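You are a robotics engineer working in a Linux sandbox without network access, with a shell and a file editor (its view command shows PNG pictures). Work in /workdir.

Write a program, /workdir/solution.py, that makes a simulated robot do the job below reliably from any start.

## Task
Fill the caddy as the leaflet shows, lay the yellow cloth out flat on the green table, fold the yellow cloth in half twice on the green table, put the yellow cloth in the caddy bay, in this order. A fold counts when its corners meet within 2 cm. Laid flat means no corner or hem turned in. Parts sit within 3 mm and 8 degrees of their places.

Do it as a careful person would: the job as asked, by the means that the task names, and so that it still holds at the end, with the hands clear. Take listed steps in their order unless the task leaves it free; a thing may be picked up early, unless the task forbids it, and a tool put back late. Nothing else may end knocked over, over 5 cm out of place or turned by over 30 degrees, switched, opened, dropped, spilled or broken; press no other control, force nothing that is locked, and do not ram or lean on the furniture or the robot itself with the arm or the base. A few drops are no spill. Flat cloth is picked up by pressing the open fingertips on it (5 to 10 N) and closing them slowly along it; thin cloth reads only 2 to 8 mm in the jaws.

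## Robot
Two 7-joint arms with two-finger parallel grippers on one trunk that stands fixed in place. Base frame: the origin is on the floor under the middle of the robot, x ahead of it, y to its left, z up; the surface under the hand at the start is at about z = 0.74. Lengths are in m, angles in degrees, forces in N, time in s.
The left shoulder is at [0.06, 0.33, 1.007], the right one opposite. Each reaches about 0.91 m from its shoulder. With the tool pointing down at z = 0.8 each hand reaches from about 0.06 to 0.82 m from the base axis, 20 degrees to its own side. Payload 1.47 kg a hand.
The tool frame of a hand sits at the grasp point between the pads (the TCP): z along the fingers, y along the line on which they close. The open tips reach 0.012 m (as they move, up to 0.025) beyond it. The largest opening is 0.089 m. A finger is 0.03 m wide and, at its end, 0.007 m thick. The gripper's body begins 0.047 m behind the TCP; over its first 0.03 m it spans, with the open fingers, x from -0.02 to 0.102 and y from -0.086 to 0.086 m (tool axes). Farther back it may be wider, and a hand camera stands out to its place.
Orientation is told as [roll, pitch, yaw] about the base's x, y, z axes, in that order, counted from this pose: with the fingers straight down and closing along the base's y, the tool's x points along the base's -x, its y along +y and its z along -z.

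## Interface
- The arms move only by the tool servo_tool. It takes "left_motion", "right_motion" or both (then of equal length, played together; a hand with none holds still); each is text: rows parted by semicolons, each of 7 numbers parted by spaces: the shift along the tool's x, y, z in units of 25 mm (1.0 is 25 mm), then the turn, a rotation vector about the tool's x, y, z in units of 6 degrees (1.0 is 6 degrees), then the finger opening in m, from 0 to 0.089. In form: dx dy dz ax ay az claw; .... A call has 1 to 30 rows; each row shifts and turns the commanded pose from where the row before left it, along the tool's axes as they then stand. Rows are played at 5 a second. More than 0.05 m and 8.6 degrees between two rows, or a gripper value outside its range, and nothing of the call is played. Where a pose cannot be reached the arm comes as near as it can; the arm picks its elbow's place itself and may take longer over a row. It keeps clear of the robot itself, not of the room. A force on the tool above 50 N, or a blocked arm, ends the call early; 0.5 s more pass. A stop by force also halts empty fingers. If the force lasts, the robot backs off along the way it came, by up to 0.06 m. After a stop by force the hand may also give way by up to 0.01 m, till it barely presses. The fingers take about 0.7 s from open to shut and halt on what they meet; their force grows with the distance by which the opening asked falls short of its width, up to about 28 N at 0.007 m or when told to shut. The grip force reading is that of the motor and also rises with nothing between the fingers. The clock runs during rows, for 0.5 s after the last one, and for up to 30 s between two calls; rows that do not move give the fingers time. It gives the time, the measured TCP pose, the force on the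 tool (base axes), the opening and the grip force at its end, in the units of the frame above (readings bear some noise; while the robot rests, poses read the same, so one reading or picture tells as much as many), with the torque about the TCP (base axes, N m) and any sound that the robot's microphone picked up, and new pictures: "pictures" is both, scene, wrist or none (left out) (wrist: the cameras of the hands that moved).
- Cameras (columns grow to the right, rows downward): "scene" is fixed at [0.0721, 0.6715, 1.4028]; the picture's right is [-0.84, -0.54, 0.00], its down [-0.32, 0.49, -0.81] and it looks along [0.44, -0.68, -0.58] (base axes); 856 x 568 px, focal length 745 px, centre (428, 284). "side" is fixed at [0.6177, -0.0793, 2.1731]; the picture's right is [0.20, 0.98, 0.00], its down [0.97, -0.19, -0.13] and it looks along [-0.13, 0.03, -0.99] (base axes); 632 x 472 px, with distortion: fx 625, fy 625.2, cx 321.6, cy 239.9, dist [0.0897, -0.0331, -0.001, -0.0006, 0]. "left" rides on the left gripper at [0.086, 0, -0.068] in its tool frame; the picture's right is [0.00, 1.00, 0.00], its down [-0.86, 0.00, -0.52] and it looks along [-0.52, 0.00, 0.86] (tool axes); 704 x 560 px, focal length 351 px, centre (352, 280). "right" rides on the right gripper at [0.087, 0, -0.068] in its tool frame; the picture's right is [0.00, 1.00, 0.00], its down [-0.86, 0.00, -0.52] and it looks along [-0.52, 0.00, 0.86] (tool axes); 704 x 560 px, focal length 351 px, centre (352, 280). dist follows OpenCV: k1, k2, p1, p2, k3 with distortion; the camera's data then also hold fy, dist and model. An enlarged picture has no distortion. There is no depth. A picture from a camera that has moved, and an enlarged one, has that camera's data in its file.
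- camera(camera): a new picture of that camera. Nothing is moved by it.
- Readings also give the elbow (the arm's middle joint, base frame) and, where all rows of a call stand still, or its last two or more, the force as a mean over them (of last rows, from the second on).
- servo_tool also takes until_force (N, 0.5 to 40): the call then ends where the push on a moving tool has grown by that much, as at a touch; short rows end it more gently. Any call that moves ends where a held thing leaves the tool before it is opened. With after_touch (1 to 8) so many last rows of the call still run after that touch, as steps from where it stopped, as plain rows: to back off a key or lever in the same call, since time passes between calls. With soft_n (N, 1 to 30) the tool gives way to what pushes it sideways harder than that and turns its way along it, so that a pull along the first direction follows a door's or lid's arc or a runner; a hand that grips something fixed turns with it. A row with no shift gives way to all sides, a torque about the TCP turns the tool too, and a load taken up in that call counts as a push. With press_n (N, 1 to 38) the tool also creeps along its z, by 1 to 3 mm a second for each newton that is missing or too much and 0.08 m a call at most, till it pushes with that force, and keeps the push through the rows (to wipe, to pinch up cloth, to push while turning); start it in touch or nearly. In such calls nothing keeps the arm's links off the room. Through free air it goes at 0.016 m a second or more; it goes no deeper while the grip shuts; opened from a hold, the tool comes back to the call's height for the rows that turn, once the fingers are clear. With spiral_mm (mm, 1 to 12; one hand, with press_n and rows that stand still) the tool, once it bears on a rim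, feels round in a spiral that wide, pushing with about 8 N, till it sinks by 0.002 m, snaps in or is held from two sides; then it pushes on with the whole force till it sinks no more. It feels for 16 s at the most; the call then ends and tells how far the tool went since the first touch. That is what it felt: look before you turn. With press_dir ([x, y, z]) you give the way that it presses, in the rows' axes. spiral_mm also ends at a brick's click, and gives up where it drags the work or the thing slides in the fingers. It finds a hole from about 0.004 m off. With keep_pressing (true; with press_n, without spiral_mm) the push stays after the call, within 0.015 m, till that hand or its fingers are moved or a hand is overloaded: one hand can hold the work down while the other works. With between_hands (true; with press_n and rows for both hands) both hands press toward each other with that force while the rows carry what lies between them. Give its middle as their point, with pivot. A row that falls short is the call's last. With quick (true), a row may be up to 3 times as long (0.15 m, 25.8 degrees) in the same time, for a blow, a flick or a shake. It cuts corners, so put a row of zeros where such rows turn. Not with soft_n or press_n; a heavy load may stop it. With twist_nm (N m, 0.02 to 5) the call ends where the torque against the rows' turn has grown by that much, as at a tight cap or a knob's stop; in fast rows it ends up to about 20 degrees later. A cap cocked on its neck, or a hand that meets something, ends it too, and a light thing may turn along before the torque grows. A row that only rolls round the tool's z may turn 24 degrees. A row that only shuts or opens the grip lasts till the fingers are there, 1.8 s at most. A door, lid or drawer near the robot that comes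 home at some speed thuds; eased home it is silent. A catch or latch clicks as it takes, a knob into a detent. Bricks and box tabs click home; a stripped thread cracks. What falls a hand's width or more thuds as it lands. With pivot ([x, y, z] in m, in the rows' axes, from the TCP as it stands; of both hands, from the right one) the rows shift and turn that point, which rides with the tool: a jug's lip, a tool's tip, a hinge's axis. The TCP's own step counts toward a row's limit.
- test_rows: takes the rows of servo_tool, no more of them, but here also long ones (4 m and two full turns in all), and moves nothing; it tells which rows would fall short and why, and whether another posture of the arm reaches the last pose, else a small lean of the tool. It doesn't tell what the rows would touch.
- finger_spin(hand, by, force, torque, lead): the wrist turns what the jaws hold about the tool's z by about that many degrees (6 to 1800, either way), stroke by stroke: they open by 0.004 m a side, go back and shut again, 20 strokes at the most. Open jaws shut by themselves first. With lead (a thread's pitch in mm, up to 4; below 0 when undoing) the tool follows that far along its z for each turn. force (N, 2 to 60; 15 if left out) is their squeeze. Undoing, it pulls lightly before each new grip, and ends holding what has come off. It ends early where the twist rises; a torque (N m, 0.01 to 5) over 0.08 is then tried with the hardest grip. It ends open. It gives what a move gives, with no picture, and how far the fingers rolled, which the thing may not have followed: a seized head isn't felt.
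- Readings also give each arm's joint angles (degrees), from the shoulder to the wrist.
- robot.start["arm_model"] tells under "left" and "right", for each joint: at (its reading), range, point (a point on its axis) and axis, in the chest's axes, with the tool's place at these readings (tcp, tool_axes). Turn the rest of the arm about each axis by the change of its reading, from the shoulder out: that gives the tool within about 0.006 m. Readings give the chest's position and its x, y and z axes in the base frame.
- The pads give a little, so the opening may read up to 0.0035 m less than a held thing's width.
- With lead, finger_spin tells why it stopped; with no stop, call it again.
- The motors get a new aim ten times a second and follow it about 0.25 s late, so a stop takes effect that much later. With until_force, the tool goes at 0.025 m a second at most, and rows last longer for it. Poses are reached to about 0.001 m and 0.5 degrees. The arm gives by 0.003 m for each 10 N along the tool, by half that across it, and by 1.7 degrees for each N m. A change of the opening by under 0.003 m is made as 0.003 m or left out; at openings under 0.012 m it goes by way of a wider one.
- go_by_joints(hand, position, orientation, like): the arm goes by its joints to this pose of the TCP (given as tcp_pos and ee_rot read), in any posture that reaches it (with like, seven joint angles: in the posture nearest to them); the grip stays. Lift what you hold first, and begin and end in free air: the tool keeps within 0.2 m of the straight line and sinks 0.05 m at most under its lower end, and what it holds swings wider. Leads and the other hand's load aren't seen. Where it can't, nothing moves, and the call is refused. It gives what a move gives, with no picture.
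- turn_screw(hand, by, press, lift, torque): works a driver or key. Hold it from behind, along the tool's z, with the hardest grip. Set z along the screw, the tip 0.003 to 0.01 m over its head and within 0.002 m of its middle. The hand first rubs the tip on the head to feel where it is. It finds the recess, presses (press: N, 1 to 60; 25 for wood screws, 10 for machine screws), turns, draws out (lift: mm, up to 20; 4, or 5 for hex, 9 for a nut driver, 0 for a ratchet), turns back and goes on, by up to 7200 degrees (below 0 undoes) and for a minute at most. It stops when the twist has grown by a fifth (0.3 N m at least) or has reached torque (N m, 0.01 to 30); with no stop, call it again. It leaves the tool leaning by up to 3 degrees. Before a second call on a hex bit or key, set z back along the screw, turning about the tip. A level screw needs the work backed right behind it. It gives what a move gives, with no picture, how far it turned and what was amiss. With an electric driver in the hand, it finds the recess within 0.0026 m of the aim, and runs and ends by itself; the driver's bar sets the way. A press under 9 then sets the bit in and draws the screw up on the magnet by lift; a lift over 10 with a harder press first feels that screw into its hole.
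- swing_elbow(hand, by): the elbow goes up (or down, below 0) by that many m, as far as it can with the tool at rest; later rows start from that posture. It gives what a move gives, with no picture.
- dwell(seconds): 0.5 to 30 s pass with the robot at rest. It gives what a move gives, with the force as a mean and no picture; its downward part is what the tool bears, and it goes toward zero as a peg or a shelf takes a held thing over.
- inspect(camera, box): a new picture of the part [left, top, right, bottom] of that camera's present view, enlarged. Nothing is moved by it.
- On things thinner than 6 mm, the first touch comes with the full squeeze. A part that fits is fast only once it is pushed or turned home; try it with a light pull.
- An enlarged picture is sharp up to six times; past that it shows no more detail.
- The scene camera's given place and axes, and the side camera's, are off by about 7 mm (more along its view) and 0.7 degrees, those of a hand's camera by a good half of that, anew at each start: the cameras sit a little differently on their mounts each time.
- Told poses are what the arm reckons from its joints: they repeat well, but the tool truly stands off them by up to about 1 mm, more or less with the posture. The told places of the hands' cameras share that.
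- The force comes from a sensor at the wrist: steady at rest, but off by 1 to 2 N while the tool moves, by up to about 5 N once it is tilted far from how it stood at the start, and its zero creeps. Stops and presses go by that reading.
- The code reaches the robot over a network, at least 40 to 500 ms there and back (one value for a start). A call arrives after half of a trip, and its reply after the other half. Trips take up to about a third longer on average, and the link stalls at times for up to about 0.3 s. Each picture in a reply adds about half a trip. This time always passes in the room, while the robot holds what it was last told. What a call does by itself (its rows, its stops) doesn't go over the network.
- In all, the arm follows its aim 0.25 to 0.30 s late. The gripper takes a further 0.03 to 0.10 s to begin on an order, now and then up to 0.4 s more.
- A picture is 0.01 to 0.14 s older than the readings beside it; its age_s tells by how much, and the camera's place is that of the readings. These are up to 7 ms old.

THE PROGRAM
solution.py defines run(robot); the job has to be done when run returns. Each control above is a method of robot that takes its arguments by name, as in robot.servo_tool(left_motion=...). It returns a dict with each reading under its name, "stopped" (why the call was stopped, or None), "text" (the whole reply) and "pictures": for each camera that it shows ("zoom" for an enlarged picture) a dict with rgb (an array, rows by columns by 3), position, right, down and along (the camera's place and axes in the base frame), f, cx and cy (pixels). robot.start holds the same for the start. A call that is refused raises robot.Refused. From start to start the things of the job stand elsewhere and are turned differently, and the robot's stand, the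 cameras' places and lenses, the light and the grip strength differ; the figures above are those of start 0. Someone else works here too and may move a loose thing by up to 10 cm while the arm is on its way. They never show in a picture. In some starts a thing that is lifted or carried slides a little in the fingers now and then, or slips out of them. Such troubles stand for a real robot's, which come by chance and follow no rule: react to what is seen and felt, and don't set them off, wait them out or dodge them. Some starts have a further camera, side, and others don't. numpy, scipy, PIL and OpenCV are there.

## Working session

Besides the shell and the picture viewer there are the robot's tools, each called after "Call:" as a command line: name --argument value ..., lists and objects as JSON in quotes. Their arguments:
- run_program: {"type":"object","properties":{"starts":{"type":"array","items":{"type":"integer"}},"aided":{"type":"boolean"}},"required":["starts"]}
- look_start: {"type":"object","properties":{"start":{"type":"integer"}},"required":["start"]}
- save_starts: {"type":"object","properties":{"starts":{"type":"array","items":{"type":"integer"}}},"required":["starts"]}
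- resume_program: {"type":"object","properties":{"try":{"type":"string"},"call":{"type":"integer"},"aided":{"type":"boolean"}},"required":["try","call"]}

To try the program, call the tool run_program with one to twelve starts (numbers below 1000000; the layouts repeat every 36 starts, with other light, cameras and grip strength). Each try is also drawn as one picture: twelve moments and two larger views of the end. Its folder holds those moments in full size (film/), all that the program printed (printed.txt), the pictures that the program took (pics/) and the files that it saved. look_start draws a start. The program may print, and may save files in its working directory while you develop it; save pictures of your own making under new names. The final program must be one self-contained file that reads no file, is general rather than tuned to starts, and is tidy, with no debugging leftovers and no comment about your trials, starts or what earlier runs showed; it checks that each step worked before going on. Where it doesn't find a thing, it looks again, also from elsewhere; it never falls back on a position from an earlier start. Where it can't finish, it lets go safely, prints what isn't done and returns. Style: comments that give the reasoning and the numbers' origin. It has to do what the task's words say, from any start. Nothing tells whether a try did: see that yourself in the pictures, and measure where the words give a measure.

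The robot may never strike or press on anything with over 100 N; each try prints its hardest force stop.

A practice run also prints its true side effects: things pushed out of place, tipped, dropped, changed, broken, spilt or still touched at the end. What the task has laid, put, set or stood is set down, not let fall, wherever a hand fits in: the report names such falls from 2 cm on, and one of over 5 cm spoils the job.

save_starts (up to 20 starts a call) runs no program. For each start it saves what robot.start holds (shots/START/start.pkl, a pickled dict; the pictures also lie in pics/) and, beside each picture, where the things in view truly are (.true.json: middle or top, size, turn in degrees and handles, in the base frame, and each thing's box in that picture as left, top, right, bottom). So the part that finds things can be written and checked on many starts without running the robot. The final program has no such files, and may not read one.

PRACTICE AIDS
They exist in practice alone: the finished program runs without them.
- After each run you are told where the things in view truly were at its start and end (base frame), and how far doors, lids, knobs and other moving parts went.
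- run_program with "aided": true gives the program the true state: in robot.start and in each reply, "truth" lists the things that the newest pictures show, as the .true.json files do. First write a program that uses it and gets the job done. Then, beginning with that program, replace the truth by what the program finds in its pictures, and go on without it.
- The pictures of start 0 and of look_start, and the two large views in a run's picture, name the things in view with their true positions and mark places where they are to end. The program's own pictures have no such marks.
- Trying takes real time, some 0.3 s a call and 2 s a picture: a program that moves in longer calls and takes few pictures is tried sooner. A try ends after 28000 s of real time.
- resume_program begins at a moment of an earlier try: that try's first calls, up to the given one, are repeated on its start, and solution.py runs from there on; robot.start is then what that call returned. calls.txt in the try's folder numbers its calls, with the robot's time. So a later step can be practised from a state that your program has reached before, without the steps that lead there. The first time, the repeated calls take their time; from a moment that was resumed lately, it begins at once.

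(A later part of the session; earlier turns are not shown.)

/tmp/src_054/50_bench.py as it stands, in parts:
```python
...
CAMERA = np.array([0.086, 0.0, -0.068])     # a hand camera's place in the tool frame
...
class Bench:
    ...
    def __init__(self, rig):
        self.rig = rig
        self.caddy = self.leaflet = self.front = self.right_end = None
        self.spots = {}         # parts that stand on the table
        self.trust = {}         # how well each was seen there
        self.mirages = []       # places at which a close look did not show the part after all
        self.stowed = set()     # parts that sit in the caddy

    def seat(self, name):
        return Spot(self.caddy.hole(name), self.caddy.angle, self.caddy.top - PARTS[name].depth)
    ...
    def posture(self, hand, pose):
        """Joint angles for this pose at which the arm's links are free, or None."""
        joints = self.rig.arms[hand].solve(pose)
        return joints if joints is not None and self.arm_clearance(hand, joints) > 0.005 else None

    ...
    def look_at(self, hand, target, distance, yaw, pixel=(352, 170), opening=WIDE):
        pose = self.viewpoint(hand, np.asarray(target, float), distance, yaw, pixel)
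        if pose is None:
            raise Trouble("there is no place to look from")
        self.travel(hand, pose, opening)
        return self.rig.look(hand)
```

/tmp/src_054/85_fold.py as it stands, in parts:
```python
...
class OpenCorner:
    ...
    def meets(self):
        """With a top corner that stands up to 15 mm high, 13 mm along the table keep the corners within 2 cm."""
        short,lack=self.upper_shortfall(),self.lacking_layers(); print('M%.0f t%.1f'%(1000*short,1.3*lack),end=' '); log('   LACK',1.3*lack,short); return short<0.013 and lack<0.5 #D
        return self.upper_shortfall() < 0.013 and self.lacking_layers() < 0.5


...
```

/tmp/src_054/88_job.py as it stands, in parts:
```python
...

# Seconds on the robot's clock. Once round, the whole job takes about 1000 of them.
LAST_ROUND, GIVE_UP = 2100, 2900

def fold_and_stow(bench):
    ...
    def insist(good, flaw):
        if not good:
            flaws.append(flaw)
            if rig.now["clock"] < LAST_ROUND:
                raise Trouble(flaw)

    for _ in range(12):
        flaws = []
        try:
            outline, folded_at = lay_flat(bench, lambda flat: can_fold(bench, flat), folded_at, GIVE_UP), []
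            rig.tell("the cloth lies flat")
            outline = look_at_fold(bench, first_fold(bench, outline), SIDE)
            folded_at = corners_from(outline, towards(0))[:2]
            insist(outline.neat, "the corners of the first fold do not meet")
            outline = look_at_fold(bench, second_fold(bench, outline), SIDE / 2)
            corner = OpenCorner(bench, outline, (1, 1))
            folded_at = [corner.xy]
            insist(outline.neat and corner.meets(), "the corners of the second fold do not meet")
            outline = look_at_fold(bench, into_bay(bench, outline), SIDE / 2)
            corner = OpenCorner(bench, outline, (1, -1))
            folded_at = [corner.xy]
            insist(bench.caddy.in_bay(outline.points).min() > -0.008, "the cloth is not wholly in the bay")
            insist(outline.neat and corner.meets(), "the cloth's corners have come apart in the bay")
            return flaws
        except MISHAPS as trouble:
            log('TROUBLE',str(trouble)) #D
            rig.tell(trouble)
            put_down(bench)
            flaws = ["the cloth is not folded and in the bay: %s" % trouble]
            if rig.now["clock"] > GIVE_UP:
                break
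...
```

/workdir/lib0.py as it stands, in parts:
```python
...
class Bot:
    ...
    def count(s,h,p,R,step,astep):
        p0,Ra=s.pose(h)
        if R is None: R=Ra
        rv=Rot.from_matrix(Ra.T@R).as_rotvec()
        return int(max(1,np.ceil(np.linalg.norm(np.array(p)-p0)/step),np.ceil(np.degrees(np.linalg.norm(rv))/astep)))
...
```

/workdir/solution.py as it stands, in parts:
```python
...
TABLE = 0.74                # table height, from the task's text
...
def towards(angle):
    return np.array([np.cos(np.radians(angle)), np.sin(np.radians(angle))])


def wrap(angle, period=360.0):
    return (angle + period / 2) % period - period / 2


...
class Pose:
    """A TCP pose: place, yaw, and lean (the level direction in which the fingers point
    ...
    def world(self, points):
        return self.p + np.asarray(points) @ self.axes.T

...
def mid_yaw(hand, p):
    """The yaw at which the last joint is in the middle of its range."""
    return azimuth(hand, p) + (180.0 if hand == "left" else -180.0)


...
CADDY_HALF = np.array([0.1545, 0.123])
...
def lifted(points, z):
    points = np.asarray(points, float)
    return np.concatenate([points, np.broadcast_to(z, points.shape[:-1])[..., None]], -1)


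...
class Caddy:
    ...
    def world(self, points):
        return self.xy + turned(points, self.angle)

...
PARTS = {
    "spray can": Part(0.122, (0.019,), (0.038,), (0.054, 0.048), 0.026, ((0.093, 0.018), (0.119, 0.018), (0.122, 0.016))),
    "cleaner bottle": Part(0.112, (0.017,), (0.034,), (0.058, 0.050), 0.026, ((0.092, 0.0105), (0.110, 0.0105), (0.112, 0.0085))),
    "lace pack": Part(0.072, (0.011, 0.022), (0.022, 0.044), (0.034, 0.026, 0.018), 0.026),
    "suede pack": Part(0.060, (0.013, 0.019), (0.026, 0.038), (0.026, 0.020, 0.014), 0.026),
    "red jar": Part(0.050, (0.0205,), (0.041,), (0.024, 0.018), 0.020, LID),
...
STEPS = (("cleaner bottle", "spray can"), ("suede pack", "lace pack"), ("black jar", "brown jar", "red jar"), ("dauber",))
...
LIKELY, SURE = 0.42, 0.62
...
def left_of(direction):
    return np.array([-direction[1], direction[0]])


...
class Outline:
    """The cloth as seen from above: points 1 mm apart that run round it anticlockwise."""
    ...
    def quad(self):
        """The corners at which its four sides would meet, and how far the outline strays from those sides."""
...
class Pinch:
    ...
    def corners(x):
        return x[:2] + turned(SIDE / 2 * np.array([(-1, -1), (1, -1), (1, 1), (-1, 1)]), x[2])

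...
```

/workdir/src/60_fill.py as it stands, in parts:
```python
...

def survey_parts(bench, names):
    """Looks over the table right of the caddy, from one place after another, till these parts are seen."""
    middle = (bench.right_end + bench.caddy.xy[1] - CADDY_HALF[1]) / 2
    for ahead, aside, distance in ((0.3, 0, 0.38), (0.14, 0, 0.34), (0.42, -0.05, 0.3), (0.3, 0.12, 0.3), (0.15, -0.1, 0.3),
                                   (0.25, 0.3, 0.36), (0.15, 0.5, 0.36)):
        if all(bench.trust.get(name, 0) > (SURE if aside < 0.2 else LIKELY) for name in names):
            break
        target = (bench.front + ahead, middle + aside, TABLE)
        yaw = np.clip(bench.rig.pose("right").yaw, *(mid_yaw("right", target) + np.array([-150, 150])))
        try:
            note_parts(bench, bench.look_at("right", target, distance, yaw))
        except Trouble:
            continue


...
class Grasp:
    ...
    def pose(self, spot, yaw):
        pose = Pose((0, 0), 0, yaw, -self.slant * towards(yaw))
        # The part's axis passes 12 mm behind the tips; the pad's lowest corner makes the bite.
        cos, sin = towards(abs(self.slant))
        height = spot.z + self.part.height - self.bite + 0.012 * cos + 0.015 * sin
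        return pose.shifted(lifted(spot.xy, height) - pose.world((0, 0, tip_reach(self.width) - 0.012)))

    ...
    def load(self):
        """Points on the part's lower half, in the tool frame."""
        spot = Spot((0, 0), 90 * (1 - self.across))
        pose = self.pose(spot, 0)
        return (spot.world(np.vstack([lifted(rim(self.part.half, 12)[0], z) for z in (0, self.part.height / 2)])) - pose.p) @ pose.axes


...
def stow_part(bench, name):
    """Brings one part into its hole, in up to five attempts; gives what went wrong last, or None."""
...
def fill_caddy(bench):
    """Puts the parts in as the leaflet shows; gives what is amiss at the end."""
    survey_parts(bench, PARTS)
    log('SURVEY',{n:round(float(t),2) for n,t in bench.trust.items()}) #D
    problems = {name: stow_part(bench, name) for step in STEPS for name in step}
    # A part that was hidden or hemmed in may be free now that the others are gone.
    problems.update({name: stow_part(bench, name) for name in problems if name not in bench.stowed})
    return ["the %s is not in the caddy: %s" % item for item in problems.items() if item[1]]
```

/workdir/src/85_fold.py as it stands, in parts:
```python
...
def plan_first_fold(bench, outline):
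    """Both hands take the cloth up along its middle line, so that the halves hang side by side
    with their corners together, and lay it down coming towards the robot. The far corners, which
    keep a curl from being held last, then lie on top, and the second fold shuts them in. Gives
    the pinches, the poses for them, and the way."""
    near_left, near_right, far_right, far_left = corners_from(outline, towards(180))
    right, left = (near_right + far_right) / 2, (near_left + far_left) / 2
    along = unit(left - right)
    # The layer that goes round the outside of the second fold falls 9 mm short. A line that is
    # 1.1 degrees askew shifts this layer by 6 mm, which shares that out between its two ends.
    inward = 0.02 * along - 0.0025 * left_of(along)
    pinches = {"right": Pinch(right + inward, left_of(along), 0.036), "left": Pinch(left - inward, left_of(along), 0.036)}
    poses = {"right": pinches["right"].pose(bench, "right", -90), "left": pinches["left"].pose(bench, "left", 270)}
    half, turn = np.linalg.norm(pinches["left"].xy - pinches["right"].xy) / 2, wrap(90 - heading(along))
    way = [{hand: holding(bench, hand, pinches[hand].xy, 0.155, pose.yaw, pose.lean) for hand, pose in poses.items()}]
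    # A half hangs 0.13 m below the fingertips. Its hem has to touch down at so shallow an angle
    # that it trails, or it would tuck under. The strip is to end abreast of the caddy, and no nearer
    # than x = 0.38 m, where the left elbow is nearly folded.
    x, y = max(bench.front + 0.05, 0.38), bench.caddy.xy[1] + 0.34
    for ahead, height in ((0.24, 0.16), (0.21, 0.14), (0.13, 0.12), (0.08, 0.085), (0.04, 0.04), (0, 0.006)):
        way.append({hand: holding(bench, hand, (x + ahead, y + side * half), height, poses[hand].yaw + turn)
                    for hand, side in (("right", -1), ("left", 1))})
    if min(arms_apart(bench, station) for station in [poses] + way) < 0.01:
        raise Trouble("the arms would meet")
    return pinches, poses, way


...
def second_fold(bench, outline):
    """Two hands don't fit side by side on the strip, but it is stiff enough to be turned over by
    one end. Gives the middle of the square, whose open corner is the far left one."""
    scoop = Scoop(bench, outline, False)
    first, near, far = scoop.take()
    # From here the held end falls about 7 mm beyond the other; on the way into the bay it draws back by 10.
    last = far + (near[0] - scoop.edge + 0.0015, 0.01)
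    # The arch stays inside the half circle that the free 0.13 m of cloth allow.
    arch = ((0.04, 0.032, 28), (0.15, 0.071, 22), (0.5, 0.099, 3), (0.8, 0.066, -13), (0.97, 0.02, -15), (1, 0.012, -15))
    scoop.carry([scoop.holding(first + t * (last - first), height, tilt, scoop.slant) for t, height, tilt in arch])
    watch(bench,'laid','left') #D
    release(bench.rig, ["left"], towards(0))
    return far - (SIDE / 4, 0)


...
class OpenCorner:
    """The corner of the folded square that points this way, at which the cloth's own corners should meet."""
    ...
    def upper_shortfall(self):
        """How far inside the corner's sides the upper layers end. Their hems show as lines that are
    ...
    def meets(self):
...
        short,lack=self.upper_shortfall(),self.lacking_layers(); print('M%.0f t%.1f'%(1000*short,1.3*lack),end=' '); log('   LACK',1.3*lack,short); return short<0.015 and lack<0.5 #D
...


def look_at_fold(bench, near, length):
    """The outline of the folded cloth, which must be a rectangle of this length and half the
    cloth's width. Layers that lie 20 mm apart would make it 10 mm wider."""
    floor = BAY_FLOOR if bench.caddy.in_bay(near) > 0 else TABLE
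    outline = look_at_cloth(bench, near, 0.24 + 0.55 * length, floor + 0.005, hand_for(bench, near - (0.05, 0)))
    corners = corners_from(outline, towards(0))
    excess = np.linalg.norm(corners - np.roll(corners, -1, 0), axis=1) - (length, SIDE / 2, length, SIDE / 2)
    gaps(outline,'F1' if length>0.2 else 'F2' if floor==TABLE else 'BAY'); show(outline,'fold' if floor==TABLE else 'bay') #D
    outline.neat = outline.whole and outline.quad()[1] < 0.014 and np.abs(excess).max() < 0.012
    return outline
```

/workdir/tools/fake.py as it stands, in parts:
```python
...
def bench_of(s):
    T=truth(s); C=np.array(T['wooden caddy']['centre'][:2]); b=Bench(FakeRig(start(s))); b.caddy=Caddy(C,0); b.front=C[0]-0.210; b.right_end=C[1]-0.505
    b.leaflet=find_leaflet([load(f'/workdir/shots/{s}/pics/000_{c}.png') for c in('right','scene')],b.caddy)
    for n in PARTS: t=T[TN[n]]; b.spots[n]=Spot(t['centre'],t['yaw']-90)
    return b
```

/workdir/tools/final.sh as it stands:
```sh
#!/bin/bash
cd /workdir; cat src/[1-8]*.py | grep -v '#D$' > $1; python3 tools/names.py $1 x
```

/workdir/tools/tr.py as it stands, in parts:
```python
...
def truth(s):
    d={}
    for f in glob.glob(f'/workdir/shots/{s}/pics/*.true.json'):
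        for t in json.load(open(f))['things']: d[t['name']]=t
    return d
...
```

View /workdir/v/seq.png

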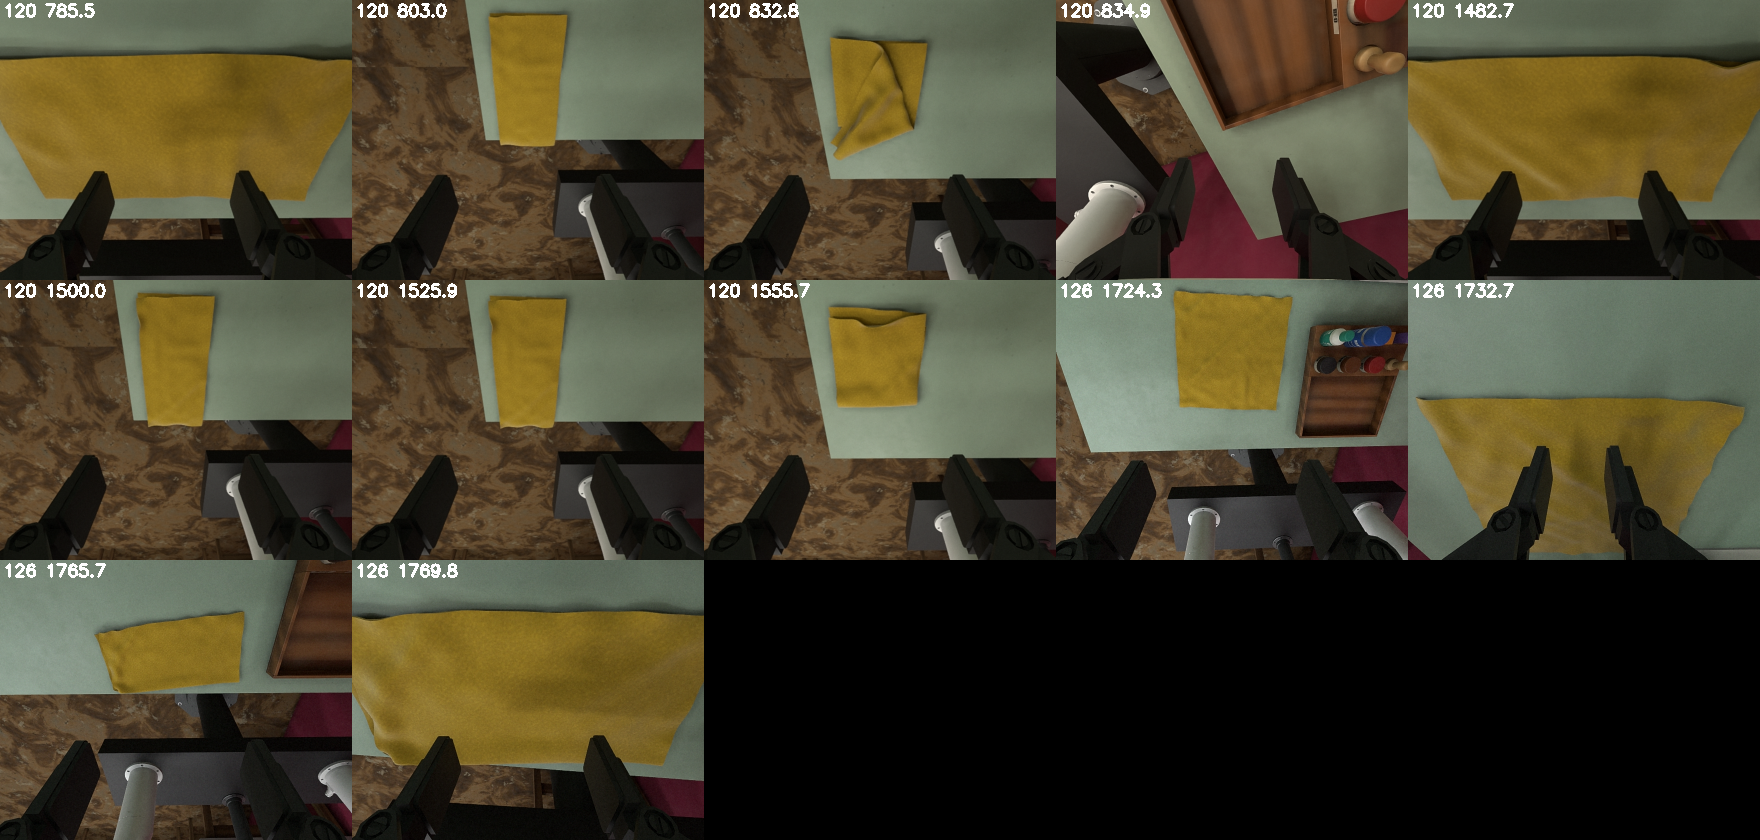

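```bash
cd /workdir; cp -r src /tmp/src_055; python3 - <<'E'
def sub(f,a,b):
    s=open(f).read(); assert s.count(a)==1,(f,a,s.count(a)); open(f,'w').write(s.replace(a,b))
F='src/85_fold.py'; J='src/88_job.py'; B='src/50_bench.py'; P='src/60_fill.py'
import glob
def where(a):
    r=[f for f in sorted(glob.glob('src/[1-8]*.py')) if a in open(f).read()]; assert len(r)==1,(a,r); return r[0]
def S(a,b): sub(where(a),a,b)
S("""    # 1.1 degrees askew shifts this layer by 6 mm, which shares that out between its two ends.
    inward = 0.02 * along - 0.0025 * left_of(along)""","""    # 1.5 degrees askew shifts this layer by 4 mm or so, which shares that out between its two ends.
    inward = 0.02 * along - 0.0033 * left_of(along)""")
S("scoop.edge + 0.0015, 0.01)","scoop.edge + 0.0025, 0.01)")
S("the held end falls about 7 mm beyond","the held end falls about 6 mm beyond")
S("With a top corner that stands up to 13 mm high, 15 mm along the table keep the corners within 2 cm.",
  "The top corner lies 3 mm farther in than its hem shows and stands up to 12 mm high, so a\n        shortfall of 13 mm keeps the corners within 2 cm.")
S("return short<0.015 and","return short<0.013 and")
S("self.upper_shortfall() < 0.015 and","self.upper_shortfall() < 0.013 and")
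S('''    outline.neat = outline.whole and outline.quad()[1] < 0.014 and np.abs(excess).max() < 0.012
    return outline
''','''    outline.neat = outline.whole and outline.quad()[1] < 0.014 and np.abs(excess).max() < 0.012
    return outline


def strip_is_true(bench, outline):
    """The second fold hides three of the corners and adds its own errors to theirs. So the strip
    gets half of the 2 cm: its sides must be straight, and its top layer must reach both open corners."""
    return (outline.neat and outline.quad()[1] < 0.008
            and all(OpenCorner(bench, outline, (1, side)).upper_shortfall() < 0.01 for side in (1, -1)))
''')
S('insist(outline.neat, "the corners of the first fold do not meet")','insist(strip_is_true(bench, outline), "the corners of the first fold may be over 2 cm apart")')
S('"the corners of the second fold do not meet"','"the corners of the second fold may be over 2 cm apart"')
S('''"the cloth's corners have come apart in the bay"''','''"the corners in the bay may be over 2 cm apart"''')
S("Once round, the whole job takes about 1000 of them.\nLAST_ROUND, GIVE_UP = 2100, 2900","Once round, the whole job takes about 750 of them.\nLAST_ROUND, GIVE_UP = 2400, 3100")
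S('''def survey_parts(bench, names):
    """Looks over the table right of the caddy, from one place after another, till these parts are seen."""
    middle = (bench.right_end + bench.caddy.xy[1] - CADDY_HALF[1]) / 2
    for ahead, aside, distance in ((0.3, 0, 0.38), (0.14, 0, 0.34), (0.42, -0.05, 0.3), (0.3, 0.12, 0.3), (0.15, -0.1, 0.3),
                                   (0.25, 0.3, 0.36), (0.15, 0.5, 0.36)):
        if all(bench.trust.get(name, 0) > (SURE if aside < 0.2 else LIKELY) for name in names):
            break
        target = (bench.front + ahead, middle + aside, TABLE)
        yaw = np.clip(bench.rig.pose("right").yaw, *(mid_yaw("right", target) + np.array([-150, 150])))
        try:
            note_parts(bench, bench.look_at("right", target, distance, yaw))
''','''def survey_parts(bench, names):
    """Looks over the table right of the caddy, from one place after another, till these parts are
    seen. One thing may hide another, so each survey has the camera on another side of the hand."""
    middle, now = (bench.right_end + bench.caddy.xy[1] - CADDY_HALF[1]) / 2, bench.rig.pose("right")
    bench.side = now.yaw - mid_yaw("right", now.p) if bench.side is None else wrap(bench.side + 110, 300)
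    for ahead, aside, distance in ((0.3, 0, 0.38), (0.14, 0, 0.34), (0.42, -0.05, 0.3), (0.3, 0.12, 0.3), (0.15, -0.1, 0.3),
                                   (0.45, 0.1, 0.3), (0.25, 0.3, 0.36), (0.15, 0.5, 0.36)):
        if all(bench.trust.get(name, 0) > (SURE if aside < 0.2 else LIKELY) for name in names):
            break
        target = (bench.front + ahead, middle + aside, TABLE)
        try:
            note_parts(bench, bench.look_at("right", target, distance, mid_yaw("right", target) + np.clip(bench.side, -150, 150)))
''')
S('''        self.stowed = set()     # parts that sit in the caddy
''','''        self.stowed = set()     # parts that sit in the caddy
        self.side = None        # how far the last joint was turned in the latest survey
''')
S('''    problems = {name: stow_part(bench, name) for step in STEPS for name in step}
    # A part that was hidden or hemmed in may be free now that the others are gone.
    problems.update({name: stow_part(bench, name) for name in problems if name not in bench.stowed})
''','''    # A part that was hidden or hemmed in may be free once others are gone. So each step is gone
    # through twice before the next, and all parts once more at the end.
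    problems = {name: stow_part(bench, name) for step in (*STEPS, tuple(PARTS)) for name in 2 * step if name not in bench.stowed}
''')
E
sed -i 's/for step in (\*STEPS, tuple(PARTS)) for name in 2 \* step if name not in bench.stowed}/for names in [2 * step for step in STEPS] + [PARTS] for name in names if name not in bench.stowed}/' src/60_fill.py; tail -12 src/60_fill.py
tools/final.sh solution.py; diff /tmp/solution_055.py solution.py
cat > /tmp/sv.py <<'E'
exec(open('/workdir/tools/fake.py').read())
import time
for L in (29,1,22,31,12,32,16,20):
    b=bench_of(L); true=dict(b.spots); b.trust={}
    b.rig.P['right']=Pose((0.42,-0.5),1.06,mid_yaw('right',(0.42,-0.5))+80); b.rig.now['right_joint angles']=b.posture('right',b.rig.P['right'])
    row=''
    for k in range(5):
        seen=[]; t=time.time()
        def note_parts(bench,view): seen.append(bench.rig.P['right'])
        survey_parts(b,['black jar'])
        def vis(p,xy):
            q=(lifted(xy,TABLE+.05)-p.world(CAMERA))@p.axes; c,s=towards(31.2); z=-s*q[0]+c*q[2]; u,v=352+351*q[1]/z,280+351*(-c*q[0]-s*q[2])/z
            return 40<u<664 and 40<v<320
        row+=' | side %4.0f n%d least %d'%(b.side,len(seen),min(sum(vis(p,s.xy) for p in seen) for s in true.values()))
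    print(L,row)
E
python3 /tmp/sv.py
```

```text
                let_go(bench, grasp)
    return problem


def fill_caddy(bench):
    """Puts the parts in as the leaflet shows; gives what is amiss at the end."""
    survey_parts(bench, PARTS)
    log('SURVEY',{n:round(float(t),2) for n,t in bench.trust.items()}) #D
    # A part that was hidden or hemmed in may be free once others are gone. So each step is gone
    # through twice before the next, and all parts once more at the end.
    problems = {name: stow_part(bench, name) for names in [2 * step for step in STEPS] + [PARTS] for name in names if name not in bench.stowed}
    return ["the %s is not in the caddy: %s" % item for item in problems.items() if item[1]]
undefined []
unused ['run']
unused methods []
unused attrs []
782a783
>         self.side = None        # how far the last joint was turned in the latest survey
979,980c980,983
<     """Looks over the table right of the caddy, from one place after another, till these parts are seen."""
<     middle = (bench.right_end + bench.caddy.xy[1] - CADDY_HALF[1]) / 2
---
>     """Looks over the table right of the caddy, from one place after another, till these parts are
>     seen. One thing may hide another, so each survey has the camera on another side of the hand."""
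>     middle, now = (bench.right_end + bench.caddy.xy[1] - CADDY_HALF[1]) / 2, bench.rig.pose("right")
>     bench.side = now.yaw - mid_yaw("right", now.p) if bench.side is None else wrap(bench.side + 110, 300)
982c985
<                                    (0.25, 0.3, 0.36), (0.15, 0.5, 0.36)):
---
>                                    (0.45, 0.1, 0.3), (0.25, 0.3, 0.36), (0.15, 0.5, 0.36)):
986d988
<         yaw = np.clip(bench.rig.pose("right").yaw, *(mid_yaw("right", target) + np.array([-150, 150])))
988c990
<             note_parts(bench, bench.look_at("right", target, distance, yaw))
---
>             note_parts(bench, bench.look_at("right", target, distance, mid_yaw("right", target) + np.clip(bench.side, -150, 150)))
1245,1247c1247,1249
<     problems = {name: stow_part(bench, name) for step in STEPS for name in step}
<     # A part that was hidden or hemmed in may be free now that the others are gone.
<     problems.update({name: stow_part(bench, name) for name in problems if name not in bench.stowed})
---
>     # A part that was hidden or hemmed in may be free once others are gone. So each step is gone
>     # through twice before the next, and all parts once more at the end.
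>     problems = {name: stow_part(bench, name) for names in [2 * step for step in STEPS] + [PARTS] for name in names if name not in bench.stowed}
1908,1909c1910,1911
<     # 1.1 degrees askew shifts this layer by 6 mm, which shares that out between its two ends.
<     inward = 0.02 * along - 0.0025 * left_of(along)
---
>     # 1.5 degrees askew shifts this layer by 4 mm or so, which shares that out between its two ends.
>     inward = 0.02 * along - 0.0033 * left_of(along)
2098,2099c2100,2101
<     # From here the held end falls about 7 mm beyond the other; on the way into the bay it draws back by 10.
<     last = far + (near[0] - scoop.edge + 0.0015, 0.01)
---
>     # From here the held end falls about 6 mm beyond the other; on the way into the bay it draws back by 10.
>     last = far + (near[0] - scoop.edge + 0.0025, 0.01)
2198,2199c2200,2202
<         """With a top corner that stands up to 13 mm high, 15 mm along the table keep the corners within 2 cm."""
<         return self.upper_shortfall() < 0.015 and self.lacking_layers() < 0.5
---
>         """The top corner lies 3 mm farther in than its hem shows and stands up to 12 mm high, so a
>         shortfall of 13 mm keeps the corners within 2 cm."""
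>         return self.upper_shortfall() < 0.013 and self.lacking_layers() < 0.5
2212a2216,2222
> def strip_is_true(bench, outline):
>     """The second fold hides three of the corners and adds its own errors to theirs. So the strip
>     gets half of the 2 cm: its sides must be straight, and its top layer must reach both open corners."""
>     return (outline.neat and outline.quad()[1] < 0.008
>             and all(OpenCorner(bench, outline, (1, side)).upper_shortfall() < 0.01 for side in (1, -1)))
> 
> 
2215,2216c2225,2226
< # Seconds on the robot's clock. Once round, the whole job takes about 1000 of them.
< LAST_ROUND, GIVE_UP = 2100, 2900
---
> # Seconds on the robot's clock. Once round, the whole job takes about 750 of them.
> LAST_ROUND, GIVE_UP = 2400, 3100
2237c2247
<             insist(outline.neat, "the corners of the first fold do not meet")
---
>             insist(strip_is_true(bench, outline), "the corners of the first fold may be over 2 cm apart")
2241c2251
<             insist(outline.neat and corner.meets(), "the corners of the second fold do not meet")
---
>             insist(outline.neat and corner.meets(), "the corners of the second fold may be over 2 cm apart")
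2246c2256
<             insist(outline.neat and corner.meets(), "the cloth's corners have come apart in the bay")
---
>             insist(outline.neat and corner.meets(), "the corners in the bay may be over 2 cm apart")
29  | side   80 n8 least 2 | side -110 n8 least 2 | side    0 n8 least 1 | side  110 n8 least 2 | side  -80 n8 least 3
Traceback (most recent call last):
  File "/tmp/sv.py", line 10, in <module>
    survey_parts(b,['black jar'])
    ~~~~~~~~~~~~^^^^^^^^^^^^^^^^^
  File "<string>", line 94, in survey_parts
  File "<string>", line 148, in look_at
  File "<string>", line 117, in travel
  File "<string>", line 105, in way
  File "<string>", line 105, in <genexpr>
  File "<string>", line 93, in room
ValueError: cannot convert float NaN to integer
```

```bash
cd /workdir; sed -i "s/Pose((0.42,-0.5),1.06,mid_yaw('right',(0.42,-0.5))+80)/Pose((0.42,b.caddy.xy[1]-0.3),1.06,mid_yaw('right',(0.42,b.caddy.xy[1]-0.3))+80)/" /tmp/sv.py; python3 /tmp/sv.py; cat > /tmp/lack.py <<'E'
import glob,re,numpy as np
out=[]
for lg in sorted(glob.glob('runs/*/log.txt')):
    c=None
    for l in open(lg):
        if l.startswith('  C ') and '[[' in l and l.split()[1] in('F2','BAY'):
            c=np.array(eval(l[l.index('[['):l.index(']]')+2])); w=l.split()[1]
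        if l.startswith('   LACK') and c is not None:
            v=l.split(); d=np.linalg.norm(c[:,None,:2]-c[:,:2],axis=2); o=np.argsort(c[:,2])
            inward=(-1,-1) if w=='F2' else (-1,1); k=(c[:,:2]*inward); k=k-k.min(0)
            out.append((float(v[1]),lg[5:-8],w,1000*d.max(),1000*float(v[2]) if len(v)>2 else -1,' '.join('(%2.0f,%2.0f)'%tuple(1000*k[i]) for i in o))); c=None
for o in sorted(out): print('%+.1f %s %s gap %.0f M%.0f low->top %s'%o)
E
python3 /tmp/lack.py
```

```text
29  | side   80 n8 least 2 | side -110 n8 least 2 | side    0 n8 least 1 | side  110 n8 least 2 | side  -80 n8 least 3
1  | side   80 n8 least 2 | side -110 n8 least 3 | side    0 n8 least 2 | side  110 n8 least 0 | side  -80 n8 least 3
22  | side   80 n8 least 2 | side -110 n8 least 2 | side    0 n8 least 1 | side  110 n8 least 2 | side  -80 n8 least 2
31  | side   80 n8 least 1 | side -110 n8 least 1 | side    0 n8 least 1 | side  110 n8 least 0 | side  -80 n8 least 1
12  | side   80 n8 least 2 | side -110 n8 least 2 | side    0 n8 least 2 | side  110 n8 least 2 | side  -80 n8 least 2
32  | side   80 n8 least 2 | side -110 n8 least 2 | side    0 n8 least 2 | side  110 n8 least 1 | side  -80 n8 least 2
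16  | side   80 n8 least 1 | side -110 n8 least 2 | side    0 n8 least 2 | side  110 n8 least 1 | side  -80 n8 least 1
20  | side   80 n8 least 2 | side -110 n8 least 1 | side    0 n8 least 1 | side  110 n8 least 1 | side  -80 n8 least 3
```

```bash
cd /workdir; grep -l LACK runs/*/log.txt | wc -l; grep -B6 -h LACK runs/054_start16/log.txt | cut -c1-220; grep -n "def gaps" -A12 src/dbg.py
```

```text
49
  #249 466.0 servo_  l n2 p[0.4563, 0.6064, 0.7954] r[0.0, 0.1, 179.4] F[0.1, -0.1, -0.1] w0.0000 g18 j7=-36 e[0.17 0.41 1.27]
  #250 467.6 servo_  l n4 p[0.5083, 0.6574, 0.7871] r[0.0, 0.1, 179.4] F[0.5, -0.1, -0.1] w0.0000 g18 j7=-37 e[0.22 0.44 1.24]
  #251 469.4 servo_ until_force=5 l n5 p[0.5081, 0.6576, 0.7685] r[-0.1, 0.2, 179.4] F[-0.2, -0.1, 2.9] w0.0000 g17 j7=-37 e[0.22 0.45 1.23]
  #252 470.8 servo_ press_n=7 press_dir=[0.0, 0.0, 1.0] l n3 p[0.5085, 0.6579, 0.768] r[-0.2, 0.2, 179.4] F[-1.7, -1.0, 8.2] w0.0000 g18 j7=-37 e[0.22 0.45 1.23]
   TOUCH 3.0000 8.2000 [-0.  0.]
  #253 472.0 servo_  l n2 p[0.5076, 0.6573, 0.7942] r[-0.1, 0.2, 179.4] F[0.2, 0.0, 0.1] w0.0000 g18 j7=-37 e[0.21 0.44 1.24]
   LACK -0.2000 0.0105
--
  #296 550.0 servo_  l n2 p[0.3917, -0.0169, 0.8013] r[0.1, 0.0, 179.4] F[0.1, -0.2, -0.2] w0.0000 g19 j7=46 e[0.15 0.23 1.27]
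  #297 551.6 servo_  l n4 p[0.4421, -0.0677, 0.793] r[0.1, 0.0, 179.4] F[0.2, -0.1, 0.0] w0.0000 g19 j7=46 e[0.19 0.2  1.24]
  #298 553.8 servo_ until_force=5 l n5 p[0.4425, -0.0681, 0.7744] r[0.1, 0.0, 179.4] F[-0.2, 0.1, 1.5] w0.0000 g19 j7=46 e[0.2  0.19 1.23] STOP stopped in row 5 (left hand): the force on the tool changed by as much as wa
  #299 555.2 servo_ press_n=7 press_dir=[0.0, 0.0, 1.0] l n3 p[0.4421, -0.068, 0.7735] r[0.2, 0.1, 179.4] F[-0.6, 0.9, 7.0] w0.0000 g19 j7=46 e[0.2  0.19 1.23]
   TOUCH 2.5000 7.0000 [0. 0.]
  #300 556.4 servo_  l n2 p[0.4417, -0.0675, 0.801] r[0.1, 0.1, 179.4] F[0.1, -0.1, -0.2] w0.0000 g19 j7=46 e[0.19 0.2  1.24]
   LACK 0.0000 0.0125
62:def gaps(o,tag):
63-    TAG[0]=tag
64-    import pickle; NS[0]+=1; v=o.view
65-    pickle.dump(dict(rgb=v.rgb,origin=v.origin,axes=v.axes,lens=v.lens,points=o.points,z=o.z,quad=o.quad()[0],truth=cloth_truth()[0],tag=tag),open('t%02d_%s.pkl'%(NS[0],tag),'wb'))
66-    q,st=o.quad(); c=cloth_truth()[0]; iu=np.triu_indices(4,1)
67-    d=np.linalg.norm(c[:,None]-c,axis=2)[iu]; d2=np.linalg.norm(c[:,None,:2]-c[:,:2],axis=2)[iu]; k=np.argsort(d); k=k[:2] if tag=='F1' else k[-1:]
68-    log('STATE',tag,o.area,st,o.whole,np.linalg.norm(q-np.roll(q,1,0),axis=1),'3d',d[k],'2d',d2[k],c.round(3).tolist()); print(tag,'/'.join('%.0f'%(1000*x) for x in d[k]),'(%.0f)'%(1000*d2[k].max()),end=' ')
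69-def runno(): return int(os.path.basename(os.getcwd()).split('_')[0]) if os.path.basename(os.getcwd())[:3].isdigit() else -1
70-def snap(bench,tag,at,half=110):
71-    """zoomed scene picture round a place + truth"""
72-    r=bench.rig.robot
73-    if not hasattr(snap,'v'): snap.v=View(r.camera(camera='scene')['pictures']['scene'])
74-    u,v=snap.v.pixel(np.array(at)); H,W=snap.v.rgb.shape[:2]; u=np.clip(u,half*1.29,W-half*1.29); v=np.clip(v,half,H-half)
```

```bash
cd /workdir; sed -i "s/l.startswith('  C ')/l.startswith('STATE')/" /tmp/lack.py; python3 /tmp/lack.py
```

```text
Traceback (most recent call last):
  File "/tmp/lack.py", line 11, in <module>
    out.append((float(v[1]),lg[5:-8],w,1000*d.max(),1000*float(v[2]) if len(v)>2 else -1,' '.join('(%2.0f,%2.0f)'%tuple(1000*k[i]) for i in o))); c=None
                                                         ~~~~~^^^^^^
ValueError: could not convert string to float: '[0.563'
```

```bash
cd /workdir; sed -i "s/1000\*float(v\[2\]) if len(v)>2 else -1/1000*float(v[2]) if len(v)==3 else -1/" /tmp/lack.py; python3 /tmp/lack.py
```

```text
-1.5 051_start48 BAY gap 12 M8 low->top (12, 3) ( 2, 0) ( 0, 3) ( 1, 8)
-1.2 048_start25 BAY gap 5 M-1 low->top ( 0, 3) ( 1, 5) ( 3, 0) ( 3, 4)
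-1.1 048_start31 BAY gap 21 M-1 low->top (17,13) ( 1, 1) ( 0, 0) ( 2, 2)
-1.1 051_start46 F2 gap 5 M0 low->top ( 5, 1) ( 4, 0) ( 4, 0) ( 0, 2)
-1.1 051_start71 BAY gap 16 M6 low->top (14,11) ( 3, 0) ( 5, 4) ( 0, 7)
-1.0 054_start22 BAY gap 9 M6 low->top ( 2, 0) ( 0, 2) ( 5, 4) ( 5, 8)
-1.0 054_start29 BAY gap 6 M7 low->top ( 4, 2) ( 4, 0) ( 0, 4) ( 6, 6)
-0.9 048_start3 BAY gap 18 M-1 low->top (17, 6) ( 2, 0) ( 0, 1) ( 7, 3)
-0.9 050_start20 BAY gap 4 M7 low->top ( 0, 3) ( 0, 4) ( 2, 0) ( 1, 4)
-0.9 051_start37 BAY gap 10 M7 low->top ( 4, 1) ( 4, 0) ( 0, 6) ( 0, 9)
-0.9 051_start71 F2 gap 5 M0 low->top ( 3, 0) ( 1, 0) ( 1, 5) ( 0, 1)
-0.8 051_start69 BAY gap 7 M0 low->top ( 3, 3) ( 5, 0) ( 0, 2) ( 2, 6)
-0.8 054_start21 BAY gap 12 M9 low->top ( 1, 0) ( 2, 1) ( 1, 2) ( 0,12)
-0.8 054_start32 F2 gap 14 M10 low->top (10, 1) (14, 0) ( 0, 1) (10, 2)
-0.7 048_start14 BAY gap 13 M-1 low->top ( 2, 3) ( 1, 4) ( 3, 0) ( 0,13)
-0.7 048_start32 BAY gap 14 M-1 low->top ( 8, 0) ( 5, 5) ( 3, 1) ( 0,12)
-0.7 049_start1 F2 gap 12 M-1 low->top ( 3, 0) ( 0, 8) ( 9, 0) (10, 3)
-0.7 050_start21 BAY gap 16 M8 low->top ( 2, 0) ( 0,16) ( 1, 4) ( 2,12)
-0.7 051_start46 BAY gap 10 M6 low->top (10, 3) ( 2, 0) ( 2, 3) ( 0, 4)
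-0.7 052_start48 BAY gap 11 M8 low->top ( 5, 0) ( 3, 1) ( 1,10) ( 0, 3)
-0.7 054_start1 F2 gap 8 M8 low->top ( 5, 3) ( 5, 2) ( 0, 0) ( 7, 4)
-0.7 054_start2 F2 gap 11 M0 low->top (11, 0) ( 5, 2) ( 0, 1) ( 2, 4)
-0.6 048_start16 F2 gap 9 M-1 low->top ( 6, 4) ( 0, 0) ( 1, 1) ( 4, 8)
-0.6 048_start29 F2 gap 5 M-1 low->top ( 0, 2) ( 4, 5) ( 4, 0) ( 5, 1)
-0.6 048_start31 F2 gap 29 M-1 low->top (25,18) ( 5, 3) ( 3, 0) ( 0, 3)
-0.6 048_start5 BAY gap 15 M-1 low->top ( 3,11) ( 6, 2) (11, 0) ( 0,10)
-0.6 051_start37 F2 gap 6 M0 low->top ( 6, 0) ( 4, 0) ( 1, 2) ( 0, 1)
-0.6 051_start43 F2 gap 10 M0 low->top ( 9, 1) ( 9, 0) ( 0, 3) ( 2, 7)
-0.6 051_start48 F2 gap 4 M0 low->top ( 3, 0) ( 4, 0) ( 0, 2) ( 3, 1)
-0.6 052_start48 F2 gap 8 M0 low->top ( 7, 2) ( 8, 0) ( 0, 0) ( 3, 2)
-0.6 054_start21 F2 gap 7 M8 low->top ( 0, 0) ( 5, 1) ( 7, 0) ( 6, 2)
-0.6 054_start22 F2 gap 7 M0 low->top ( 4, 3) ( 1, 4) ( 3, 0) ( 0, 6)
-0.6 054_start29 F2 gap 13 M0 low->top (10, 0) (12, 5) ( 0, 0) ( 3, 5)
-0.5 049_start18 F2 gap 13 M-1 low->top ( 5, 4) ( 9, 3) ( 0, 0) (13, 3)
-0.5 049_start2 F2 gap 15 M-1 low->top ( 6, 1) (12, 0) ( 0, 0) (15, 0)
-0.5 049_start28 F2 gap 14 M-1 low->top ( 7, 1) ( 0, 1) ( 9, 2) (14, 0)
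-0.5 049_start6 BAY gap 10 M-1 low->top ( 1, 7) ( 0, 4) ( 1, 0) ( 1,10)
-0.5 050_start29 F2 gap 14 M0 low->top (12, 0) (10, 0) ( 0, 2) ( 0, 7)
-0.5 054_start0 F2 gap 11 M0 low->top (11, 2) ( 9, 0) ( 0, 3) ( 2, 3)
-0.4 048_start25 BAY gap 5 M-1 low->top ( 0, 4) ( 1, 5) ( 3, 0) ( 3, 5)
-0.4 048_start29 BAY gap 63 M-1 low->top ( 4, 0) ( 0, 1) ( 0, 5) ( 3,63)
-0.4 051_start39 F2 gap 13 M10 low->top ( 9, 1) (13, 1) ( 0, 0) (12, 3)
-0.4 051_start65 BAY gap 24 M22 low->top ( 5, 0) ( 3, 5) ( 0,23) ( 7,10)
-0.4 051_start69 F2 gap 10 M0 low->top (10, 1) (10, 0) ( 0, 1) ( 5, 4)
-0.4 054_start32 BAY gap 15 M14 low->top ( 2, 1) ( 0, 4) ( 0,15) ( 1, 0)
-0.3 048_start14 F2 gap 9 M-1 low->top ( 0, 3) ( 9, 2) ( 9, 0) ( 8, 3)
-0.3 048_start32 BAY gap 14 M-1 low->top ( 9, 0) ( 6, 4) ( 3, 0) ( 0,11)
-0.3 048_start8 BAY gap 14 M-1 low->top ( 9, 0) ( 0, 9) ( 1,10) ( 2,12)
-0.3 050_start32 F2 gap 17 M0 low->top (16, 0) ( 7,14) ( 1, 2) ( 0, 6)
-0.3 051_start43 BAY gap 8 M7 low->top ( 0, 3) ( 2, 2) ( 4, 0) ( 6, 8)
-0.3 051_start58 F2 gap 13 M0 low->top (13, 0) (13, 0) ( 0, 1) ( 5, 7)
-0.3 054_start35 F2 gap 12 M10 low->top ( 9, 1) ( 0, 0) (12, 0) (10, 1)
-0.2 048_start0 F2 gap 13 M-1 low->top ( 0, 1) (11, 2) (13, 0) ( 3, 0)
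-0.2 048_start14 BAY gap 13 M-1 low->top ( 1, 3) ( 3, 0) ( 1, 4) ( 0,13)
-0.2 048_start25 F2 gap 15 M-1 low->top (15, 1) (10, 1) ( 0, 0) ( 1, 6)
-0.2 048_start31 BAY gap 20 M-1 low->top (15,13) ( 0, 0) ( 0, 0) ( 1, 2)
-0.2 048_start32 F2 gap 14 M-1 low->top ( 8, 4) (12, 7) ( 0, 0) (13, 1)
-0.2 050_start25 F2 gap 18 M10 low->top (12, 4) ( 0, 0) (18, 1) (10, 1)
-0.2 054_start16 F2 gap 13 M10 low->top (11, 1) (11, 0) ( 0, 1) (13, 4)
-0.1 048_start8 F2 gap 13 M-1 low->top ( 0, 7) (12, 3) (11, 0) ( 5, 2)
-0.1 049_start6 F2 gap 14 M-1 low->top (14, 0) ( 0, 1) (12, 0) ( 6, 4)
-0.1 050_start20 F2 gap 13 M0 low->top (13, 0) (12, 0) ( 0, 3) ( 2, 2)
+0.0 048_start3 F2 gap 31 M-1 low->top ( 8, 1) (27,16) ( 1, 0) ( 0, 6)
+0.0 049_start2 BAY gap 17 M-1 low->top ( 4, 0) ( 1, 8) ( 0, 3) ( 1,17)
+0.0 050_start14 BAY gap 14 M10 low->top ( 4, 6) ( 0,14) ( 2, 0) ( 1,12)
+0.0 051_start58 BAY gap 17 M14 low->top ( 0, 1) ( 1, 2) ( 6, 0) (12,13)
+0.0 054_start16 BAY gap 15 M12 low->top ( 0, 0) ( 0, 0) ( 1, 0) ( 0,15)
+0.0 054_start35 BAY gap 16 M12 low->top ( 4, 0) ( 4, 3) ( 3, 0) ( 0,15)
+0.1 050_start14 F2 gap 18 M6 low->top (16, 0) (18, 0) ( 0, 1) ( 8, 3)
+0.1 051_start39 BAY gap 15 M12 low->top ( 2, 0) ( 0, 6) ( 0, 2) ( 1,15)
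+0.2 049_start18 BAY gap 17 M-1 low->top ( 2, 0) ( 2, 4) ( 0, 2) ( 0,17)
+0.2 049_start29 BAY gap 24 M-1 low->top ( 2, 0) ( 0, 9) ( 5,24) ( 2, 3)
+0.2 049_start29 F2 gap 16 M-1 low->top ( 6, 1) (11, 0) ( 0, 3) (16, 4)
+0.3 051_start65 F2 gap 14 M14 low->top ( 1, 2) ( 6, 0) (14, 0) ( 0, 3)
+0.4 048_start0 BAY gap 11 M-1 low->top ( 3, 0) ( 1, 6) ( 1,10) ( 0,11)
+0.4 048_start5 F2 gap 17 M-1 low->top (15, 3) (15, 0) ( 0, 7) ( 6, 3)
+0.4 050_start21 F2 gap 16 M7 low->top (13, 2) (16, 1) ( 0, 0) ( 6, 2)
+0.5 048_start25 BAY gap 17 M-1 low->top ( 3,12) ( 0,14) ( 1,17) ( 1, 0)
+0.5 050_start22 F2 gap 20 M0 low->top (19, 1) (20, 0) ( 0, 2) ( 6, 7)
+0.6 049_start22 F2 gap 24 M-1 low->top (22, 0) ( 0, 1) (24, 0) ( 4, 3)
+0.6 050_start25 BAY gap 16 M14 low->top ( 5, 5) ( 0,14) ( 2, 0) ( 0,16)
+0.7 048_start25 F2 gap 22 M-1 low->top (22, 4) ( 0, 1) (21, 0) ( 6,10)
+0.7 048_start31 BAY gap 25 M-1 low->top (14,22) ( 0, 5) ( 2, 0) (13,12)
+0.7 049_start14 F2 gap 20 M-1 low->top (20, 1) ( 0, 5) (18, 0) ( 8, 1)
+0.7 049_start28 BAY gap 22 M-1 low->top ( 3, 6) ( 3, 5) ( 4, 0) ( 0,22)
+0.8 050_start16 F2 gap 18 M0 low->top (18, 0) (14, 1) ( 0, 0) ( 1, 0)
+0.9 050_start31 F2 gap 19 M9 low->top (18, 4) (19, 3) ( 0, 0) (10, 4)
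+1.1 048_start29 BAY gap 51 M-1 low->top ( 4, 0) ( 0, 0) ( 1, 4) ( 5,51)
+1.2 050_start5 F2 gap 24 M0 low->top (23, 0) ( 6, 1) ( 0, 4) (24, 1)
+1.3 049_start14 BAY gap 18 M-1 low->top ( 1, 9) ( 6, 0) ( 0,17) ( 2,16)
+1.4 051_start60 F2 gap 22 M14 low->top (18, 1) (21, 0) ( 0, 6) ( 8,11)
+1.5 048_start31 F2 gap 40 M-1 low->top (18, 0) ( 0, 3) (37,19) ( 8,17)
```

```bash
cd /workdir; sed -i 's/shifts this layer by 4 mm or so, which/shifts this layer by about 4 mm, which/' src/85_fold.py; python3 - <<'E'
f='src/60_fill.py'; s=open(f).read()
a="""    problems = {name: stow_part(bench, name) for names in [2 * step for step in STEPS] + [PARTS] for name in names if name not in bench.stowed}
"""
b="""    order = [name for step in STEPS for name in 2 * step] + list(PARTS)
    problems = {name: stow_part(bench, name) for name in order if name not in bench.stowed}
"""
assert a in s; open(f,'w').write(s.replace(a,b))
E
tools/final.sh solution.py; cp solution.py /tmp/solution_056.py; cat > /tmp/t1.py <<'E'
exec(open('/workdir/tools/seg.py').read())
import types
for s,p in ((109,418),(112,415),(126,976),(140,316),(130,366),(142,402)):
    C=np.array(truth(s%36)['wooden caddy']['centre'][:2]); b=types.SimpleNamespace(front=C[0]-0.21,caddy=Caddy(C,0))
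    o=Outline(load('runs/055_start%d/pics/%d_left.png'%(s,p)),b,TABLE+0.005); o.neat=True; print(s,strip_is_true(b,o))
b=types.SimpleNamespace(stowed=set(),trust={}); log=lambda *a:0; survey_parts=lambda *a:0; seen=[]
def stow_part(b,n):
    seen.append(n)
    if n=='black jar' and seen.count(n)<2: return 'x'
    b.stowed.add(n)
print(fill_caddy(b),seen)
E
python3 /tmp/t1.py
```

```text
undefined []
unused ['run']
unused methods []
unused attrs []
109 True
112 False
126 False
140 False
130 True
142 True
[] ['cleaner bottle', 'spray can', 'suede pack', 'lace pack', 'black jar', 'brown jar', 'red jar', 'black jar', 'dauber']
```

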